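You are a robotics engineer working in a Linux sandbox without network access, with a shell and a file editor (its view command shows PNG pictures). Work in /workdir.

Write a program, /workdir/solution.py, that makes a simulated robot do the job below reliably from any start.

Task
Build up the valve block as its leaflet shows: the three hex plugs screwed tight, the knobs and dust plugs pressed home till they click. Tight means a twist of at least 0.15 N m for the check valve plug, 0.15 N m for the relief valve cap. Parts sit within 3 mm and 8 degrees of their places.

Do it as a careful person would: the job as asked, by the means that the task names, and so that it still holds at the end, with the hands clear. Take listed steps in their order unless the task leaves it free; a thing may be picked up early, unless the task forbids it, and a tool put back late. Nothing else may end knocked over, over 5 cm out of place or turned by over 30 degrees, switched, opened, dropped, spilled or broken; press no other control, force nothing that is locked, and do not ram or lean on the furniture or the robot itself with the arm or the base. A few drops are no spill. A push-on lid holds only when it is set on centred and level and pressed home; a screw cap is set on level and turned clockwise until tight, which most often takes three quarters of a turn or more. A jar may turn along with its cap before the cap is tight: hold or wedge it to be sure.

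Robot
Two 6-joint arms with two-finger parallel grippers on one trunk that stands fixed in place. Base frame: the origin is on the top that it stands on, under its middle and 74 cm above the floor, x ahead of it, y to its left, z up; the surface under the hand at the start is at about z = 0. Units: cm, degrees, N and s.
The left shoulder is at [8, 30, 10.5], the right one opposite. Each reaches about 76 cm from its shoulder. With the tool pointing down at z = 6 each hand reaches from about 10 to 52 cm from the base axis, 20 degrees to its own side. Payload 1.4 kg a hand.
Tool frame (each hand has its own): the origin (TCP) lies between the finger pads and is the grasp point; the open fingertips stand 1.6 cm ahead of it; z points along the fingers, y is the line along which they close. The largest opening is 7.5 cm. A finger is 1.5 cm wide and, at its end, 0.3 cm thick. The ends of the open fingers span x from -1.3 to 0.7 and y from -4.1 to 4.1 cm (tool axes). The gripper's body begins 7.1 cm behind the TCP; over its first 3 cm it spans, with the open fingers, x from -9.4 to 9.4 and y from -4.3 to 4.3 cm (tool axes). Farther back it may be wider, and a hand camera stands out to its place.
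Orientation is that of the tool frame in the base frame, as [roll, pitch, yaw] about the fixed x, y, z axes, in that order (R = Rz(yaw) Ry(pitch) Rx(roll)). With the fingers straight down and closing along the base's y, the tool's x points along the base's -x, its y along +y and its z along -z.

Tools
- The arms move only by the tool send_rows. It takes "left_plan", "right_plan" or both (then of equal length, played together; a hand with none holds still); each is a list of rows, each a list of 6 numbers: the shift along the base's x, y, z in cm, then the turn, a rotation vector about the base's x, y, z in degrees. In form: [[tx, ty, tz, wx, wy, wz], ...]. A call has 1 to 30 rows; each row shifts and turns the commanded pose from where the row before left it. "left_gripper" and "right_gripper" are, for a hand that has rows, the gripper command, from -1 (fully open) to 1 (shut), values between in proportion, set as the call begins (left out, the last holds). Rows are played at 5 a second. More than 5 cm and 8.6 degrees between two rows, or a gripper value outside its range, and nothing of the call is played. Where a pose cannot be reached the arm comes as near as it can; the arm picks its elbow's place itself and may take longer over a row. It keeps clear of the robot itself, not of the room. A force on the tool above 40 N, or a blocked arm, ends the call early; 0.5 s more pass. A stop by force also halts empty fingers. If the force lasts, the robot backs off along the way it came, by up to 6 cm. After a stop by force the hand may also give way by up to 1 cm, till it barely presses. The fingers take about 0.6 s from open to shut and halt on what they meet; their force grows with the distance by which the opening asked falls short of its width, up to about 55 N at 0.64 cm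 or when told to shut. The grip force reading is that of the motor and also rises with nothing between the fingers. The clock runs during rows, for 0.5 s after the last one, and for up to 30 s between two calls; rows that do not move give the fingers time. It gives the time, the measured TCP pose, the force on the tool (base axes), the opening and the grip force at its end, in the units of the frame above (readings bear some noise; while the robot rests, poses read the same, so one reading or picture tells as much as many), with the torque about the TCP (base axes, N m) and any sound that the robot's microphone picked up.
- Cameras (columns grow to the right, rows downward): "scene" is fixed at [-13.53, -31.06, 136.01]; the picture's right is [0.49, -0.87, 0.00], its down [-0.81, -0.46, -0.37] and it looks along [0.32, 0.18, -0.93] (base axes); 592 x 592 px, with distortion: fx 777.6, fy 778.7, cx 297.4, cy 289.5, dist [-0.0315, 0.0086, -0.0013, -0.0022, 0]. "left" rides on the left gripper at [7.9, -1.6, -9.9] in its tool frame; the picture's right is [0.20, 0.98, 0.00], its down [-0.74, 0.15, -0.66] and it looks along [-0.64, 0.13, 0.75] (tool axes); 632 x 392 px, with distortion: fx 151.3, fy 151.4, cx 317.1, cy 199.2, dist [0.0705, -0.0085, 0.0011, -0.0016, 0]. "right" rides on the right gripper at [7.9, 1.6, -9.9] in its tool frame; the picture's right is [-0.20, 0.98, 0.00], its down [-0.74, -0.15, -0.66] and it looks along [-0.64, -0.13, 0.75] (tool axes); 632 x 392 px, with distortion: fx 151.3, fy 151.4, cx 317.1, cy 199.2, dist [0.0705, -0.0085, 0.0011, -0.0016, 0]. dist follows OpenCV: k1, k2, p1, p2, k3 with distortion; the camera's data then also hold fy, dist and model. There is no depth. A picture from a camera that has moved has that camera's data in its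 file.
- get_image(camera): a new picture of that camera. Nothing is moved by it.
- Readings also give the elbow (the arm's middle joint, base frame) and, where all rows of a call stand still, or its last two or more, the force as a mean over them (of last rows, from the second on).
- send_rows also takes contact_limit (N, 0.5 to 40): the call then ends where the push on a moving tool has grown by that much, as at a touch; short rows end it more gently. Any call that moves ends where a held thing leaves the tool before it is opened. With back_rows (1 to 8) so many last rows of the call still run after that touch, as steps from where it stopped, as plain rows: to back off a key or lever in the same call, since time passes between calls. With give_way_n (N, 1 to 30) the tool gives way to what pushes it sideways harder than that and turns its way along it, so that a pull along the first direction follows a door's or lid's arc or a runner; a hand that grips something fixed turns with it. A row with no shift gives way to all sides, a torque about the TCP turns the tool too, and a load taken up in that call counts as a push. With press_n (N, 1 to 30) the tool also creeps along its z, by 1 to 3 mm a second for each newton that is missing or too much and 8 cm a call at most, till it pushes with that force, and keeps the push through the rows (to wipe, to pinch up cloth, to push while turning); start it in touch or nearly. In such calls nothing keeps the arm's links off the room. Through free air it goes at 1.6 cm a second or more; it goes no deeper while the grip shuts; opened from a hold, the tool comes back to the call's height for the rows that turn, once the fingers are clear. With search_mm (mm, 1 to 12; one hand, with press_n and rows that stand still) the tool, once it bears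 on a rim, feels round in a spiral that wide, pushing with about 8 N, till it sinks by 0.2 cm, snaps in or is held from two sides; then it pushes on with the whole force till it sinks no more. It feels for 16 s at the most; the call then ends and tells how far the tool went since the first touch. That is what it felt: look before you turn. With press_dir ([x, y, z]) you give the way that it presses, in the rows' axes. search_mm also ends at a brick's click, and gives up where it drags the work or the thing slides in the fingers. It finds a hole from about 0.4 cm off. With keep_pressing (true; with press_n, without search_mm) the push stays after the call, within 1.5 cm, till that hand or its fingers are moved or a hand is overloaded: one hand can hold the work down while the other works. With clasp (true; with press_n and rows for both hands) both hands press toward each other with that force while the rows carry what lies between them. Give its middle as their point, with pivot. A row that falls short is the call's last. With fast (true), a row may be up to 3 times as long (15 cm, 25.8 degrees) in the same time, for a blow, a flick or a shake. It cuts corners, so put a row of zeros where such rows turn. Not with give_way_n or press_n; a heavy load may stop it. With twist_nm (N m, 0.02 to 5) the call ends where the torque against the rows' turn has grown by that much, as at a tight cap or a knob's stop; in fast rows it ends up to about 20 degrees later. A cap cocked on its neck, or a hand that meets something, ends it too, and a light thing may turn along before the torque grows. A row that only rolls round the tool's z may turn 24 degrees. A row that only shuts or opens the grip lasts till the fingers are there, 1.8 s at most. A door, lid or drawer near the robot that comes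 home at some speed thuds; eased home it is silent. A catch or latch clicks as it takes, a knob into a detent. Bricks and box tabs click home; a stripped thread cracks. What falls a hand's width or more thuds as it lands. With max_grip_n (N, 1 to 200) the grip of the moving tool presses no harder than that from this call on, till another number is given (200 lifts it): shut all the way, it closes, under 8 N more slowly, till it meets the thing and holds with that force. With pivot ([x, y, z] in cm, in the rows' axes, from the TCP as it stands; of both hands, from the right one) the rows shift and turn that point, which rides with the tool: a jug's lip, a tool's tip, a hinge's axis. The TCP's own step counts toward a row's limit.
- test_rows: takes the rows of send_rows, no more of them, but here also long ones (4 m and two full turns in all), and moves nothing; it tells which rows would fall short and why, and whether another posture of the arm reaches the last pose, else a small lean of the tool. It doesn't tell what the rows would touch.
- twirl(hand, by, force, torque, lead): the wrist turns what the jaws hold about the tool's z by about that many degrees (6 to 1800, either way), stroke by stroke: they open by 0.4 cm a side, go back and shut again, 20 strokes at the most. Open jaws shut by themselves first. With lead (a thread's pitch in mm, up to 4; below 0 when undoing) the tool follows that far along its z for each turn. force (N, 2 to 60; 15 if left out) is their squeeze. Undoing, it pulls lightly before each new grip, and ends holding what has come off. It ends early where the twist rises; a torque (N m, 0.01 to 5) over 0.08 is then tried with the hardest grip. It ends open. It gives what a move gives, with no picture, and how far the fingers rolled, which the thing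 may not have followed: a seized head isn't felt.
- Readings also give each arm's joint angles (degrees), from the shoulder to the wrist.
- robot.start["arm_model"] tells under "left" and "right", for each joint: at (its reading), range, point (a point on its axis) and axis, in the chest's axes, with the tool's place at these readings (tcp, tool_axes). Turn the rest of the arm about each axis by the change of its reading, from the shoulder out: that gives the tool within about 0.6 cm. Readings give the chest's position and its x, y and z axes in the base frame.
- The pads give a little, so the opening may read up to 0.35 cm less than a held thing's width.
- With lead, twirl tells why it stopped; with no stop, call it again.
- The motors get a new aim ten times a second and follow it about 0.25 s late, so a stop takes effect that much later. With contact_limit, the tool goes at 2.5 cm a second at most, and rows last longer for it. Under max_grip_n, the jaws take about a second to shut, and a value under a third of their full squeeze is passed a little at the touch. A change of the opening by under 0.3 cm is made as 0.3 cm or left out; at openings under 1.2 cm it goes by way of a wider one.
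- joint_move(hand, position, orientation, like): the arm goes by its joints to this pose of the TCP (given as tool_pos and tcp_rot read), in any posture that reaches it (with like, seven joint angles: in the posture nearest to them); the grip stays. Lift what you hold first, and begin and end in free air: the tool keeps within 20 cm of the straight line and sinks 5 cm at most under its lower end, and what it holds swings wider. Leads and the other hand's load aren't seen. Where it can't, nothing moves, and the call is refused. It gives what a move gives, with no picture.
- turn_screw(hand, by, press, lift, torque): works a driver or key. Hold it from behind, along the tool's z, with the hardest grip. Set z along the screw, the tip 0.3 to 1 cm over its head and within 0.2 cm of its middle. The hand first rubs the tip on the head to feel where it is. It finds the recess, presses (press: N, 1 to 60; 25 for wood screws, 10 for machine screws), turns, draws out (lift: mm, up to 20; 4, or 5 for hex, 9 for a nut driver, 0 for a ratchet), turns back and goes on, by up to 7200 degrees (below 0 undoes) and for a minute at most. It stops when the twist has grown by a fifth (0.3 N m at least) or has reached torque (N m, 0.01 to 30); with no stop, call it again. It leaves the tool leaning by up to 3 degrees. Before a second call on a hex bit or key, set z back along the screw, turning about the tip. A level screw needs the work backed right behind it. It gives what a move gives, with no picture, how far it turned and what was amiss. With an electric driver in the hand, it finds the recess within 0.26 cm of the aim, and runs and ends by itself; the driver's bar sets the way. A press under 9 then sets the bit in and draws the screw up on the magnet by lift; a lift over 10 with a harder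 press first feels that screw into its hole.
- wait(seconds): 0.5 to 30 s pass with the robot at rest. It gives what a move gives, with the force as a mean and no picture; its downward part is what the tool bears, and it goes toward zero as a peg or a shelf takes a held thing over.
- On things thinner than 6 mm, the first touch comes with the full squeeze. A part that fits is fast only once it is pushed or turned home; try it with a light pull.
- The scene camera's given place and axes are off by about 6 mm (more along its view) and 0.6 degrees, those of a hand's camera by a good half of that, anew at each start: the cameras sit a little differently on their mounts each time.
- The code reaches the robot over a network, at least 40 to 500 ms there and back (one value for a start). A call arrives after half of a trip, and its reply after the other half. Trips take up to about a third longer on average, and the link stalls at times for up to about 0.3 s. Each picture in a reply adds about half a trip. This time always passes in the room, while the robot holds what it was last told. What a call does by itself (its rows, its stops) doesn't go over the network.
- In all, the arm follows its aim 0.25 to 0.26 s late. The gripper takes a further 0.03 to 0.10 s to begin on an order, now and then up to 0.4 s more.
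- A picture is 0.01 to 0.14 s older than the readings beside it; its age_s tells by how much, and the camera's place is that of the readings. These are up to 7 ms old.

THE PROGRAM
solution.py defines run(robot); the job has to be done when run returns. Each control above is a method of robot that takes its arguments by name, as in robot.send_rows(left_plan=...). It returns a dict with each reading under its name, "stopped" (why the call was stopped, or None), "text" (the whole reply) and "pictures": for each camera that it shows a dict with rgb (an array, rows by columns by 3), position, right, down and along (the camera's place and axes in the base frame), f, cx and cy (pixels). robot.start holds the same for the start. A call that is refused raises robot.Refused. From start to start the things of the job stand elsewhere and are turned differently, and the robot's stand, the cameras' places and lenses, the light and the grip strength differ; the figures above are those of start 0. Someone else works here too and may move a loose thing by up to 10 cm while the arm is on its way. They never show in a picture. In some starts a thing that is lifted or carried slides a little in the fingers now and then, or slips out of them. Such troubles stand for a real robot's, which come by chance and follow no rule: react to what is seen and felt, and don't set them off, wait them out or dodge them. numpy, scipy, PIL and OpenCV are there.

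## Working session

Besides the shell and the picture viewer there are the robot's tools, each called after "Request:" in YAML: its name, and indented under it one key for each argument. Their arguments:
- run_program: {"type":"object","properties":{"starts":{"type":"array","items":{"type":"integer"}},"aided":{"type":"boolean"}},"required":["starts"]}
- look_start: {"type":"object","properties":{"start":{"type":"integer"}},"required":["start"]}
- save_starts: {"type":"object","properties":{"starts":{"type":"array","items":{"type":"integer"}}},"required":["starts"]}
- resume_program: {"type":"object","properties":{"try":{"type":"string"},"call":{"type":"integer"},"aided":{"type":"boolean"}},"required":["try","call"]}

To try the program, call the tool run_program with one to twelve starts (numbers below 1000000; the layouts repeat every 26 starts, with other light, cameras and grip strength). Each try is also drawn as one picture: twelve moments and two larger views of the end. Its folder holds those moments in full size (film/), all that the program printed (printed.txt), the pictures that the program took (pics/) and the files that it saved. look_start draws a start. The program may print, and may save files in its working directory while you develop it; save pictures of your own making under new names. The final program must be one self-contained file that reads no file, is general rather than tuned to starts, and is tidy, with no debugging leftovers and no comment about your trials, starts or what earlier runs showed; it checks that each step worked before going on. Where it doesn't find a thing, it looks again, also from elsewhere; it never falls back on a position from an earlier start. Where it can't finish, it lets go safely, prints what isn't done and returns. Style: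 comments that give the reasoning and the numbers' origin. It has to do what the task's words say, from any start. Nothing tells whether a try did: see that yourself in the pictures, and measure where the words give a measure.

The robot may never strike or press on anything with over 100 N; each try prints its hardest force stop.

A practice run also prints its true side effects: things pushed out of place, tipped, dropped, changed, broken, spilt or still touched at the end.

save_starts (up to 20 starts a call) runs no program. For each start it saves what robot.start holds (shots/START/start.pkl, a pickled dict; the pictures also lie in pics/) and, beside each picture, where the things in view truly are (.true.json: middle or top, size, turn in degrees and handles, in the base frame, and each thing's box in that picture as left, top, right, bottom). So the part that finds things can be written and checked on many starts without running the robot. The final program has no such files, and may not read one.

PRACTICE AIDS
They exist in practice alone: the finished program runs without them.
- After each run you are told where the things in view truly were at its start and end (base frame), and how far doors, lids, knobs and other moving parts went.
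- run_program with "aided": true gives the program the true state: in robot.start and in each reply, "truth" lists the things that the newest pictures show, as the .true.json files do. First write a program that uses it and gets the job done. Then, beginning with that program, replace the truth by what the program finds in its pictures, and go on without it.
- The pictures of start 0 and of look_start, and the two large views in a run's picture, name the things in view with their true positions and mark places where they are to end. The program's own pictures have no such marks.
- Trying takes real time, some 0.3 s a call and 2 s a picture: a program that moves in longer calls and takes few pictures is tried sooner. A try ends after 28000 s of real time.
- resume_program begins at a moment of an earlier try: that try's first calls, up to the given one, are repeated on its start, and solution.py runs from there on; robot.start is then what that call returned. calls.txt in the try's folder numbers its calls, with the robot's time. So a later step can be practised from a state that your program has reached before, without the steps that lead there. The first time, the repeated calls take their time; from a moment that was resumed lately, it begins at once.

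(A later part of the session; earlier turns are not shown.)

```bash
                self.release(arm, 3.0, 1.5)
                self.search(seat.kind, place)
            elif arm.load is not None:
                arm.rise(2.5)
                self.set_down(arm, seat)

    def persist(self, step, seat):
        trouble = None
        for _ in range(7):
            try:
                if trouble is not None:
                    self.recover(seat, trouble)
                return step(seat)
            except Trouble as new:
                trouble = new
        raise trouble

    def prepare(self):
        self.bearings()
        views = self.views + list(self.survey(views=self.views))
        find_furniture(self.room, views)
        self.finder.look_in_trays(views)
        self.finder.discover(views)
        self.seats = [Seat(self.block, kind, bore, *heights)
                      for kind, bores, *heights in LEAFLET for bore in bores]

    def build(self):
        while self.seats:
            seat = self.seats[0]
            self.persist(self.fit, seat)
            if seat.kind in (CHECK_PLUG, RELIEF_CAP):
                self.persist(self.tighten, seat)
            self.seats.pop(0)

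    def stand_back(self):
        for arm in self.arms:
            if arm.load is not None:
                self.release(arm)
            self.travel(arm, arm.home)


def run(robot):
    job = Job(robot)
    try:
        job.prepare()
        job.build()
        print("The valve block is built up.")
    except Trouble as trouble:
        print("Not done:", trouble)
    job.stand_back()
E
cat > dev/job.py <<'E'
# ---- tracing of the real job (dev only)
def _t(p,name,lim=99):
    T=[t for t in (_STATE['truth'] or []) if name.endswith(t['name'])]
    t=min(T,key=lambda t:norm(p-t['centre'])) if T else None
    return t if t is not None and norm(p-t['centre'])<lim else None
def _s(x):
    if isinstance(x,Part): return f"<{x.kind.name} {np.round(x.centre,2)} t{tilt_of(x.axis):.0f} g{x.gain:.1f} m{x.match:.2f}>"
    if isinstance(x,Arm): return x.hand
    if isinstance(x,Seat): return f"[{x.kind.name} {x.bore[1]:+.1f}]"
    if isinstance(x,Grip): return f"grip({x.arm.hand} tilt {tilt_of(-x.axes[:,2]):.0f} op {x.opening:.1f} direct {x.direct} q {np.round(x.joints[0])})"
    if isinstance(x,View): return f"pic{getattr(x,'number','')}"
    if isinstance(x,Kind): return x.name
    if isinstance(x,(tuple,list)): return ' '.join(_s(y) for y in x[:6])
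    if isinstance(x,np.ndarray): return str(np.round(x,2)) if x.size<=3 else ''
    return str(x)[:120]
def _trace(cls,name,after=None,before=None,quiet=False):
    f=cls.__dict__.get(name)
    if f is None: return
    def g(self,*a,**k):
        if before: before(self,*a)
        try: r=f(self,*a,**k)
        except Trouble as e:
            if not hasattr(e,'seen'): note('  !!',name,type(e).__name__,e); e.seen=1
            raise
        x=after(self,r,*a) if after else ''
        if not quiet: note('  '+name,_s(a),'->',_s(r),'|',x if x is not None else '')
        return r
    setattr(cls,name,g)
def _vs(part):
    t=part and _t(part.centre,part.kind.name,12)
    return t and f"truth-belief {np.round(t['centre']-part.centre,2)} tilt {t['tilt']}"
def _held(job,arm,err=0):
    if arm.load is None: return ''
    p,A=arm.pose(); c=arm.load.posed(p,A).centre+err; t=_t(c,arm.load.kind.name,4)
    return f"pic{_STATE['pics']} w {arm.width} "+(f"truth-belief(tool) {np.round((t['centre']-c)@A,2)} tilt {t['tilt']}" if t else '')
_snap=Bench.snap
def _sn(self,arm):
    v=_snap(self,arm); d=_VIEWS[-1]
    d.update(load=None if arm.load is None else (arm.load.kind.name,arm.load.centre.copy(),arm.load.axis.copy()),why=[f.name for f in _tb.extract_stack()[-7:-1] if f.name!='g'],
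             parts=[(p.kind.name,p.centre.copy(),p.axis.copy(),p.perched) for p in self.room.parts],fitted=[(p.kind.name,p.centre.copy()) for p in self.room.fitted],seat=_STATE.get('seat'))
    return v
Bench.snap=_sn
def _fit0(job,seat):
    _STATE['seat']=(seat.kind.name,seat.bore); note('FIT',_s(seat),'cpu',round(_time.process_time()))
    if SNAPS: save(job,_s(seat))
def _fit1(job,r,seat):
    t=_t(seat.part().centre,seat.kind.name,5); return f"pic{_STATE['pics']} "+(f"truth {np.round(t['centre']-seat.part().centre,2)} tilt {t['tilt']}" if t else 'no truth')
_trace(Job,'fit',_fit1,_fit0)
_trace(Job,'tighten',lambda j,r,seat:(j.snap(max(j.arms,key=lambda a:norm(a.joints-a.home))) and _fit1(j,r,seat)))
_trace(Job,'is_tight',lambda j,r,arm:(j.twist(arm),arm.width))
_trace(Job,'hover',lambda j,r,arm,seat:_held(j,arm,r[1]))
_trace(Job,'lower'); _trace(Job,'press_home'); _trace(Job,'recover',before=lambda j,*a:note('  RECOVER'),quiet=True)
_trace(Handler,'plan_grip'); _trace(Handler,'set_down'); _trace(Handler,'search',before=lambda j,*a:note('  SEARCH',_s(a)))
_trace(Handler,'take',lambda j,r,grip,part:_held(j,grip.arm)); _trace(Bench,'look_at'); _trace(Bench,'travel',quiet=True); _trace(Handler,'fetch',quiet=True)
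_trace(Finder,'recheck',lambda f,r,part,view:_vs(r or part))
_trace(Finder,'in_hand',lambda f,r,arm,view:f"shift {np.round(r.centre-arm.load.centre,2)}")
_trace(Arm,'push',lambda a,r,*x:(a.load.posed(*a.pose()).at(0).round(2).tolist(),a.reply[a.hand+'_wrist_force'],a.reply.get('heard'),a.width))
_h=Job.height
def _hh(arm,error):
    r=_h(arm,error); note('    height',r,arm.load.posed(*arm.pose()).at(0)+error,arm.reply[arm.hand+'_wrist_force'],arm.reply.get('heard') or ''); return r
Job.height=staticmethod(_hh)
_send=Arm.send
def _sd(self,*a,**k):
    try: return _send(self,*a,**k)
    finally:
        r=self.reply
        if r['stopped'] and 'torque grew' not in r['stopped'] or 'out of reach' in r['text']: note('    STOP',self.hand,r['stopped'],[l for l in r['text'].split('\n') if 'reach' in l])
        if r.get('heard'): note('    heard',r['heard'])
Arm.send=_sd
SNAPS=True
def _prep(job,r): 
    keep(job); note('block',job.block.origin,'able',[a.hand for a in job.able],'cpu',round(_time.process_time()))
    for p in job.room.parts: note('   ',_s(p))
_trace(Job,'prepare',_prep,quiet=True)
def _main(robot):
    if 'RESUME' in globals():
        job=load(robot,*RESUME); keep(job)
        try: job.build(); print('built')
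        except Trouble as e: print('Not done:',e)
        job.stand_back()
    else: _run(robot)
E
python - <<'E'
s=open('/workdir/dev/harness.py').read()
s=s.replace("            if isinstance(o,View): d['cache']={}\n","""            if isinstance(o,View):
                d['cache']={}
                for key in ('rgb','hidden'):
                    if key in d and not isinstance(d[key],_Z): d[key]=_ZS.setdefault(id(d[key]),(d[key],None))[1] or _ZS.__setitem__(id(d[key]),(d[key],_Z(d[key]))) or _ZS[id(d[key])][1]
""").replace("class _P(_pickle.Pickler):","""_ZS={}
class _Z:
    def __init__(s,a): s.b=cv2.imencode('.png',a)[1] if a.ndim==2 else cv2.imencode('.jpg',a,[cv2.IMWRITE_JPEG_QUALITY,97,cv2.IMWRITE_JPEG_SAMPLING_FACTOR,cv2.IMWRITE_JPEG_SAMPLING_FACTOR_444])[1]
class _P(_pickle.Pickler):""").replace("    def reducer_override(s,o):\n","""    def reducer_override(s,o):
        if isinstance(o,_Z): return (cv2.imdecode,(o.b,-1))
""")
open('/workdir/dev/harness.py','w').write(s)
E
cat > res.sh <<'E'
#!/bin/bash
# usage: res.sh run call [extra.py]  (build for resume_program)
cd /workdir; ./build.sh dev/job.py $3; echo "RESUME=('$1',$2)" >> solution.py
E
./build.sh dev/job.py && python -c "
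import cv2,pickle; print(pickle.dumps(cv2.imdecode)[:80])"; python -m pyflakes solution.py 2>&1 | head
```

```text
b'\x80\x04\x95\x14\x00\x00\x00\x00\x00\x00\x00\x8c\x03cv2\x94\x8c\x08imdecode\x94\x93\x94.'
python3.13: No module named pyflakes
```

```bash
cd /workdir && wc -l src/*.py dev/job.py dev/harness.py && cat src/10_base.py src/20_arm.py
```

```text
   121 src/10_base.py
   349 src/20_arm.py
   299 src/30_block.py
   305 src/40_parts.py
   178 src/50_room.py
   315 src/55_find.py
   206 src/60_look.py
   290 src/70_handle.py
   230 src/80_job.py
    81 dev/job.py
    94 dev/harness.py
  2468 total
"""Builds up the valve block in the order of its leaflet.

Units are cm, degrees and N. A pose is a position and a rotation matrix in the base frame.
"""
import copy
from collections import namedtuple
from itertools import product

import cv2
import numpy as np
from scipy.ndimage import map_coordinates
from scipy.optimize import least_squares, linear_sum_assignment
from scipy.sparse.csgraph import dijkstra
from scipy.spatial.transform import Rotation

UP = np.array([0.0, 0.0, 1.0])
DOWN = np.diag([-1.0, 1.0, -1.0])  # fingers straight down, closing along the base's y


class Trouble(Exception):
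    """A step did not work; the caller may look again and try anew."""


class Dropped(Trouble):
    """A held part has left the fingers."""


def turn(vector):
    """Rotation matrices of rotation vectors in degrees (any leading shape)."""
    vector = np.asarray(vector, float)
    flat = Rotation.from_rotvec(vector.reshape(-1, 3), degrees=True).as_matrix()
    return flat.reshape(vector.shape[:-1] + (3, 3))


def turn_of(matrix):
    """Rotation vectors in degrees of rotation matrices (any leading shape)."""
    flat = Rotation.from_matrix(matrix.reshape(-1, 3, 3)).as_rotvec(degrees=True)
    return flat.reshape(matrix.shape[:-2] + (3,))


def norm(vector):
    return np.linalg.norm(vector, axis=-1)


def unit(vector):
    return vector / (norm(vector)[..., None] + 1e-12)


def apply(matrix, vector):
    return (matrix @ np.asarray(vector, float)[..., None])[..., 0]


def transposed(matrix):
    return np.swapaxes(matrix, -1, -2)


def circle(count):
    angle = np.arange(count) * 2 * np.pi / count
    return np.c_[np.cos(angle), np.sin(angle), np.zeros(count)]


def sample(image, pixels):
    return map_coordinates(image, [pixels[..., 1], pixels[..., 0]], order=1, mode="nearest")


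class View:
    """A picture with its lens and its camera's pose."""

    # The hand lens's polynomial folds back beyond this squared radius, which is just
    # outside the picture's corners.
    FOLD = 6.5

    def __init__(self, picture):
        self.rgb = np.ascontiguousarray(picture["rgb"])
        self.eye = np.array(picture["position"], float)
        axes = np.array([picture["right"], picture["down"], picture["along"]], float).T
        self.axes = Rotation.from_matrix(axes).as_matrix()
        self.focal = np.array([picture["f"], picture.get("fy", picture["f"])], float)
        self.centre = np.array([picture["cx"], picture["cy"]], float)
        self.lens = np.array(picture.get("dist", np.zeros(5)), float)
        self.size = np.array(self.rgb.shape[1::-1])
        self.cache = {}

    def moved(self, step, pivot):
        """The same picture with the camera shifted by step[:3] and turned by step[3:]."""
        other, spin = copy.copy(self), turn(step[3:])
        other.axes = spin @ self.axes
        other.eye = pivot + spin @ (self.eye - pivot) + step[:3]
        return other

    def _bend(self, x, y):
        k1, k2, p1, p2, k3 = self.lens
        r2 = np.minimum(x * x + y * y, self.FOLD)
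        gain = 1 + r2 * (k1 + r2 * (k2 + r2 * k3))
        x, y = np.clip(x, -3, 3), np.clip(y, -3, 3)
        return gain, 2 * p1 * x * y + p2 * (r2 + 2 * x * x), p1 * (r2 + 2 * y * y) + 2 * p2 * x * y

    def pixel(self, points):
        local = (np.asarray(points, float) - self.eye) @ self.axes
        depth = np.maximum(local[..., 2], 0.05)
        x, y = local[..., 0] / depth, local[..., 1] / depth
        gain, dx, dy = self._bend(x, y)
        return np.stack([x * gain + dx, y * gain + dy], -1) * self.focal + self.centre

    def ray(self, pixels):
        bent = (np.asarray(pixels, float) - self.centre) / self.focal
        x, y = bent[..., 0], bent[..., 1]
        for _ in range(10):
            gain, dx, dy = self._bend(x, y)
            x, y = (bent[..., 0] - dx) / gain, (bent[..., 1] - dy) / gain
        return unit(np.stack([x, y, np.ones_like(x)], -1) @ self.axes.T)

    def ground(self, pixels, height):
        """Where the pixels' rays meet the level plane at that height."""
        ray = self.ray(pixels)
        return self.eye + ray * ((height - self.eye[2]) / np.minimum(ray[..., 2], -1e-3))[..., None]

    def holds(self, points, border=4):
        pixels = self.pixel(points)
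        ahead = (np.asarray(points) - self.eye) @ self.axes[:, 2] > 1
        return ahead & ((pixels >= border) & (pixels < self.size - 1 - border)).all(-1)
# ---------------------------------------------------------------------------------------------
# The hand and the arm
# ---------------------------------------------------------------------------------------------

TIP = 1.6  # the fingertips stand this far ahead of the TCP
WIDE = 7.5  # the largest opening
# A finger's shape, measured in pictures of the hand: tool z, back edge x, thickness.
# Its front edge is straight.
FINGER = np.array([
    [1.6, -0.45, 0.21], [0.5, -1.35, 0.39], [-0.5, -2.22, 0.53], [-1.5, -3.09, 0.74],
    [-3.0, -4.5, 1.34], [-4.3, -6.4, 1.84], [-5.5, -9.4, 2.6], [-7.0, -9.4, 2.8]])
FRONT = 0.66


def finger_at(z):
    """Back edge and thickness of a finger at that tool z."""
    return (np.interp(-z, -FINGER[:, 0], FINGER[:, 1]), np.interp(-z, -FINGER[:, 0], FINGER[:, 2]))


def hand_balls(opening, side):
    """Balls (x, y, z, radius) that fill the hand, in the tool frame.

    The fingertips touch 0.15 cm before they seem to. Away from them the balls are padded, as
    the hand's lean is known less well there.
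    """
    balls = []
    for z in (TIP, 1.1, 0.4, -0.3, -1.1, -2.0, -3.0, -4.2, -5.6):
        back, thick = finger_at(z)
        radius = max(thick / 2, 0.15)
        count = int(np.clip((FRONT - back) / (0.5 + radius), 2, 5)) + 1
        for x in np.linspace(FRONT - radius, back + radius, count):
            for sign in (-1, 1):
                balls.append([x, sign * (opening / 2 + radius), z, radius + 0.04 * (TIP - z)])
    balls += [[x, y, -8.0, 1.7] for x in (-0.4, -3.0, -5.8, -8.4) for y in (-3.5, 0, 3.5)]
    balls += [[-4.4, 0, -11.5, 3.5], [-4.4, 0, -15.0, 3.5], [-8.0, 0, -9.8, 2.2]]
    balls += [[7.9, -1.6 * side, -10.5, 2.1], [4.8, -1.1 * side, -11.2, 1.2],
              [2.0, -0.6 * side, -11.4, 1.2]]  # the camera and its stalk
    return np.array(balls)


class Arm:
    """One arm: its kinematics, and moves that make up for its soft, sticky joints.

    Joint angles here are the true ones: the motors' readings plus offsets found by camera.
    """

    # A link comes to rest this far short of its command (degrees, measured on free moves).
    # Most of that is friction, which the motor's reading shows; the backlash it does not show.
    PLAY = np.array([0.45, 0.85, 0.97, 0.68, 0.73, 0.62])
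    BACKLASH = np.array([0.14, 0.01, 0.04, 0.04, 0.1, 0.06])
    STIFFNESS = np.array([80.0, 80, 80, 10, 10, 10])  # N m a radian, from torque and trail
    LEVER = 15.0  # cm that weigh as much as a radian in the inverse kinematics

    def __init__(self, robot, hand):
        self.robot, self.hand = robot, hand
        self.side = 1 if hand == "left" else -1
        model = robot.start["arm_model"][hand]
        self.used = [i for i, (low, high) in enumerate(model["range"]) if high > low]
        chest = np.array(robot.start["chest position"])
        self.rest = np.array(model["at"])[self.used]
        self.limits = np.array(model["range"])[self.used]
        self.points = np.array(model["point"])[self.used] + chest
        self.spindles = unit(np.array(model["axis"])[self.used])
        self.crosses = np.array([np.cross(np.eye(3), axis) for axis in self.spindles])
        self.rest_point = np.array(model["tcp"]) + chest
        self.rest_axes = Rotation.from_matrix(np.array(model["tool_axes"]).T).as_matrix()
        self.base = self.points[0] * [1, 1, 0]
        self.offsets = np.zeros(6)
        self.shift = np.zeros(3)  # of the whole arm, in the base frame
        self.mount = np.zeros(6)  # the camera's shift and turn off its nominal mount
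        self.motors = self.rest.copy()
        self.load, self.held_width = None, 0.0  # the part in the fingers, posed in the tool frame
        self.read(robot.start)
        self.command, self.sure = self.motors.copy(), True  # the commanded pose, as joint angles
        self.leads = np.array([self.PLAY, -self.PLAY])  # for rising and for falling angles
        self.lens = View(robot.start["pictures"][hand])
        self.given_axes = self.read_axes.T @ self.lens.axes
        # The mount as the robot's description gives it.
        self.nominal_eye = np.array([7.9, -1.62 * self.side, -9.91])

    # -- kinematics

    def chain(self, joints):
        """The TCP's pose and each joint's point and axis, for any stack of joint angles."""
        angle = np.radians(np.asarray(joints, float) - self.rest)[..., None, None]
        spin = np.broadcast_to(np.eye(3), angle.shape[:-3] + (3, 3))
        shift = np.broadcast_to(self.shift, angle.shape[:-3] + (3,))
        points, axes = [], []
        for i, (point, cross) in enumerate(zip(self.points, self.crosses)):
            points.append(spin @ point + shift)
            axes.append(spin @ self.spindles[i])
            part = angle[..., i, :, :]
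            spin = spin @ (np.eye(3) + np.sin(part) * cross + (1 - np.cos(part)) * (cross @ cross))
            shift = points[-1] - spin @ point
        return (spin @ self.rest_point + shift, spin @ self.rest_axes,
                np.stack(points, -2), np.stack(axes, -2))

    def pose(self, joints=None):
        return self.chain(self.joints if joints is None else joints)[:2]

    @property
    def joints(self):
        return self.motors + self.offsets

    def solve(self, point, axes, seed=None, margin=2.5, rounds=14):
        """Joint angles for poses (any stack), and whether each pose is reached.

        The margin to the joints' ends leaves room for the play that commands add.
        """
        point, axes = np.asarray(point, float), np.asarray(axes, float)
        shape = np.broadcast_shapes(point.shape[:-1], axes.shape[:-2])
        low, high = self.limits.T + self.offsets + np.array([[margin], [-margin]])
        if seed is None:
            seed = self._seed(np.broadcast_to(point, shape + (3,)), axes)
        joints = np.broadcast_to(seed, shape + (6,)).copy()
        for count in range(rounds + 1):
            now, now_axes, points, spindles = self.chain(joints)
            twist = np.radians(turn_of(axes @ transposed(now_axes))) * self.LEVER
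            error = np.concatenate([point - now, twist], -1)
            if count == rounds or norm(error).max() < 0.002:
                break
            rows = np.concatenate([np.cross(spindles, now[..., None, :] - points),
                                   spindles * self.LEVER], -1)
            step = np.degrees(np.linalg.solve(rows @ transposed(rows) + 0.2 * np.eye(6),
                                              rows @ error[..., None])[..., 0])
            step *= np.minimum(1, 30 / (np.abs(step).max(-1, keepdims=True) + 1e-9))
            joints = np.clip(joints + step, low, high)
        return joints, norm(error) < 0.03

    def _seed(self, point, axes):
        """The rest posture, swung toward the wrist's place and rolled to the wanted heading."""
        wrist = point + apply(axes, self.rest_axes.T @ (self.points[4] * [0, 0, 1]
                              + self.points[5] * [1, 1, 0] - self.rest_point)) - self.base
        swing = np.degrees(np.arctan2(wrist[..., 1], wrist[..., 0]))
        change = axes @ self.rest_axes.T
        heading = np.degrees(np.arctan2(change[..., 1, 0] - change[..., 0, 1],
                                        change[..., 0, 0] + change[..., 1, 1]))
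        seed = np.broadcast_to(self.rest, swing.shape + (6,)).copy()
        seed[..., 0] += swing * np.sign(self.spindles[0, 2])
        seed[..., 5] += ((heading - swing + 180) % 360 - 180) * np.sign(self.spindles[5, 2])
        return seed

    def balls(self, joints, opening, load=None):
        """Centres and radii of balls that fill the hand, its load, the wrist and the forearm."""
        point, axes, points, _ = self.chain(joints)
        local = hand_balls(opening, self.side)
        if load is not None:
            local = np.vstack([local, load.balls()])
        centres = point[..., None, :] + local[:, :3] @ transposed(axes)
        elbow, wrist = points[..., 2, :], points[..., 3, :]
        links = np.stack([points[..., 4, :], wrist, (2 * wrist + elbow) / 3,
                          (wrist + 2 * elbow) / 3], -2)
        return np.concatenate([centres, links], -2), np.r_[local[:, 3], 4.5, 5.5, 4.0, 4.0]

    @property
    def home(self):
        """The posture in which the arm is folded over its own foot, out of the other's way."""
        return np.array([-18.0 * self.side - 12, -25, 100, 84, 90, 0])

    def bulk(self, joints=None):
        """A few big balls round the whole arm, for the other arm to avoid."""
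        point, axes, points, _ = self.chain(self.joints if joints is None else joints)
        hand = point + np.array([[-1, 0, -2], [-5, 0, -7], [-4.4, 0, -14], [7, 0, -10.5]]) @ axes.T
        share = np.linspace(0, 1, 6)[:, None]
        links = [points[i] + share * (points[i + 1] - points[i]) for i in (1, 2)]
        foot = self.base + [[0, 0, 1], [0, 0, 5]]
        return np.vstack([hand, foot] + links), np.r_[5.5, 6.5, 5, 3, np.full(14, 5.0)]

    # -- readings and pictures

    def read(self, reply):
        self.reply = reply
        self.width = reply[self.hand + "_width"]
        self.read_axes = Rotation.from_euler("xyz", reply[self.hand + "_tcp_rot"],
                                             degrees=True).as_matrix()
        # The TCP's reading has finer digits than the joints' readings.
        seed = np.array(reply[self.hand + "_joint angles"])[self.used]
        self.raw = self.solve(reply[self.hand + "_tool_pos"] + self.shift, self.read_axes, seed,
                              margin=-20, rounds=3)[0]
        self.motors = np.clip(self.motors, self.raw - self.BACKLASH, self.raw + self.BACKLASH)

    def camera(self, joints, mount=None):
        """The hand camera's pose at these joint angles."""
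        mount = self.mount if mount is None else mount
        point, axes = self.pose(joints)
        eye = self.nominal_eye + self.given_axes @ mount[:3]
        return point + axes @ eye, axes @ self.given_axes @ turn(mount[3:])

    def view_from(self, joints):
        """A view without a picture, to work out what the camera would see from there."""
        view = copy.copy(self.lens)
        view.eye, view.axes = self.camera(joints)
        return view

    def in_tool(self, view, mount=None):
        """The same picture with the camera posed in the tool frame."""
        mount = self.mount if mount is None else mount
        local = copy.copy(view)
        local.eye = self.nominal_eye + self.given_axes @ mount[:3]
        local.axes = self.given_axes @ turn(mount[3:])
        return local

    def picture(self):
        view = View(self.robot.get_image(camera=self.hand)["pictures"][self.hand])
        # The wrist creeps on after a move; the picture's own axes tell how far.
        _, axes, _, spindles = self.chain(self.raw)
        creep = turn_of(view.axes @ (axes @ self.given_axes).T)
        self.raw[3:] += np.linalg.lstsq(spindles[3:].T, creep, rcond=0.05)[0]
        self.motors = np.clip(self.motors, self.raw - self.BACKLASH, self.raw + self.BACKLASH)
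        view.arm, view.motors, view.opening = self, self.motors.copy(), self.width
        view.eye, view.axes = self.camera(self.joints)
        return view

    # -- moves

    def send(self, rows, opening=None, **options):
        if opening is not None:
            options[self.hand + "_gripper"] = float(np.clip(1 - 2 * opening / WIDE, -1, 1))
        options[self.hand + "_plan"] = [[round(float(v), 4) for v in row] for row in rows]
        self.read(self.robot.send_rows(**options))
        if self.load is not None and ("left the tool" in (self.reply["stopped"] or "")
                                      or self.width < 0.4 * self.held_width):
            self.lose_command()
            raise Dropped(f"the {self.load.kind.name} has left the fingers")
        return self.reply

    def hold(self, rows=3, opening=None, **options):
        return self.send(np.zeros((rows, 6)), opening, **options)

    def lose_command(self):
        """After a stop or a call that moves by itself, the command is only roughly known."""
        self.command, self.sure = self.motors.copy(), False

    def rows_through(self, commands):
        """Rows that lead from the commanded pose through these commanded joint angles."""
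        points, axes = self.pose(np.vstack([self.command, commands]))
        return np.c_[np.diff(points, axis=0), turn_of(axes[1:] @ transposed(axes[:-1]))]

    def follow(self, path, speed=20.0, rest=2, opening=None, free=True, **options):
        """Goes through these joint angles at up to that speed (cm/s).

        Each joint is commanded past its goal by its lead, the way it is going. A free move,
        which touches nothing, shows what the leads are in that posture.
        """
        path, commands = np.vstack([self.joints, path]), []
        for start, goal in zip(path, path[1:]):
            way = goal - start
            heading = np.sign(way) * (np.abs(way) > 0.04)
            lead = np.choose(heading.astype(int), [self.leads.mean(0), *self.leads], mode="wrap")
            points, axes = self.pose(start + np.linspace(0, 1, 9)[:, None] * way)
            shift = norm(np.diff(points, axis=0)).max()
            swing = norm(turn_of(axes[1:] @ transposed(axes[:-1]))).max()
            count = int(np.ceil(8 * max(shift / min(speed / 5, 3.6), swing / 6.0, 0.1)))
            commands += [start + way * (i + 1) / count - self.offsets + lead for i in range(count)]
        commands = np.clip(commands, *(self.limits.T + np.array([[0.3], [-0.3]])))
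        rows = []
        for step in self.rows_through(commands):  # a call's limits: 5 cm and 8.6 degrees a row
            pieces = int(max(norm(step[:3]) / 4.9, norm(step[3:]) / 8.5)) + 1
            rows += [step / pieces] * pieces
        rows += [np.zeros(6)] * rest
        for first in range(0, len(rows), 30):
            reply = self.send(rows[first:first + 30], opening, **options)
            if reply["stopped"] or "out of reach" in reply["text"]:
                self.lose_command()
                return False
        self.command = commands[-1]
        if free and rest >= 3:
            self.learn(heading, lead, heading * (self.joints - start) > 0.03)
        return True

    def learn(self, heading, lead, moved):
        """Takes how far the joints trail now as their leads; one that stuck needs more."""
        if not self.sure:
            self.command, self.sure = self.motors + lead, True
            return
        trail = np.clip(self.command - self.motors, -self.PLAY - 1, self.PLAY + 1)
        self.command = self.motors + trail
        for leads, sign in zip(self.leads, (1, -1)):
            leads += (heading == sign) * np.where(moved, 0.7 * (trail - leads), 0.12 * sign)
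        # The dead band cannot be much narrower or wider than it usually is.
        excess = self.leads[0] - self.leads[1]
        excess -= np.clip(excess, 1.2 * self.PLAY, 3.2 * self.PLAY)
        self.leads += excess * [-1 * (heading < 0), 1 * (heading > 0)]

    def line(self, point, axes, seed=None):
        """Joint angles along the straight way to a pose, or None where it leaves the reach."""
        seed = self.joints if seed is None else seed
        start, start_axes = self.pose(seed)
        swing = turn_of(axes @ start_axes.T)
        count = int(max(norm(point - start) / 1.5, norm(swing) / 10)) + 1
        share = np.arange(1, count + 1)[:, None] / count
        path, reached = self.solve(start + share * (point - start),
                                   turn(share * swing) @ start_axes, seed, margin=0.8)
        return path if reached.all() else None

    def slide(self, point, axes, **options):
        path = self.line(point, axes)
        if path is None:
            raise Trouble("the pose is out of reach")
        return self.follow(path, **options)

    def miss(self, point, axes, spot):
        """How far a spot of the tool is from where that pose puts it, and the angle left."""
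        now, now_axes = self.pose()
        return point + axes @ spot - now - now_axes @ spot, norm(turn_of(axes @ now_axes.T))

    def rise(self, height):
        """Goes straight up by that much, or as far as the reach allows."""
        point, axes = self.pose()
        for share in (1, 0.7, 0.4):
            path = self.line(point + share * height * UP, axes)
            if path is not None:
                return self.follow(path, speed=6.0, rest=2, free=False)
        return False

    def push(self, joints, force):
        """Presses straight down from that posture, by bending each joint for its own share."""
        point, _, points, spindles = self.chain(joints)
        torques = np.cross(spindles, point - points) @ (-force * UP) / 100
        return self.follow([joints + np.degrees(torques / self.STIFFNESS)], speed=3.0, free=False)

    def settle(self, point, axes, within=0.07, spot=(0, 0, TIP), height=0.25):
        """Brings a spot of the tool onto the vertical through where that pose puts it.

        The last tenths of a millimetre are made with the wrist alone, whose lever is short.
        """
        spot = np.asarray(spot, float)
        for _ in range(6):
            off, angle = self.miss(point, axes, spot)
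            if norm(off[:2]) > 0.35 or abs(off[2]) > height or angle > 2:
                moved = self.slide(point, axes, speed=5.0, rest=3)
            elif norm(off[:2]) > within:
                now, now_axes, points, spindles = self.chain(self.joints)
                ease = np.array([0.25, 0.05, 0.05, 1.0, 1.0, 0.3])
                pull = np.cross(spindles, now + now_axes @ spot - points)[:, :2].T * ease
                step = np.degrees(ease * (np.linalg.pinv(pull) @ off[:2]))
                moved = self.follow([self.joints + step], rest=3)
            else:
                return True
            if not moved:
                break
        return False

    def can_reach(self, path):
        """Asks the robot, which knows best where it would meet its own body."""
        path = np.vstack([self.joints, path]) - self.offsets
        steps = [np.linspace(start, goal, 4)[1:] for start, goal in zip(path, path[1:])]
        rows = self.rows_through(np.vstack(steps)[-30:]).round(3).tolist()
        return "fall short" not in self.robot.test_rows(**{self.hand + "_plan": rows})["text"]
```

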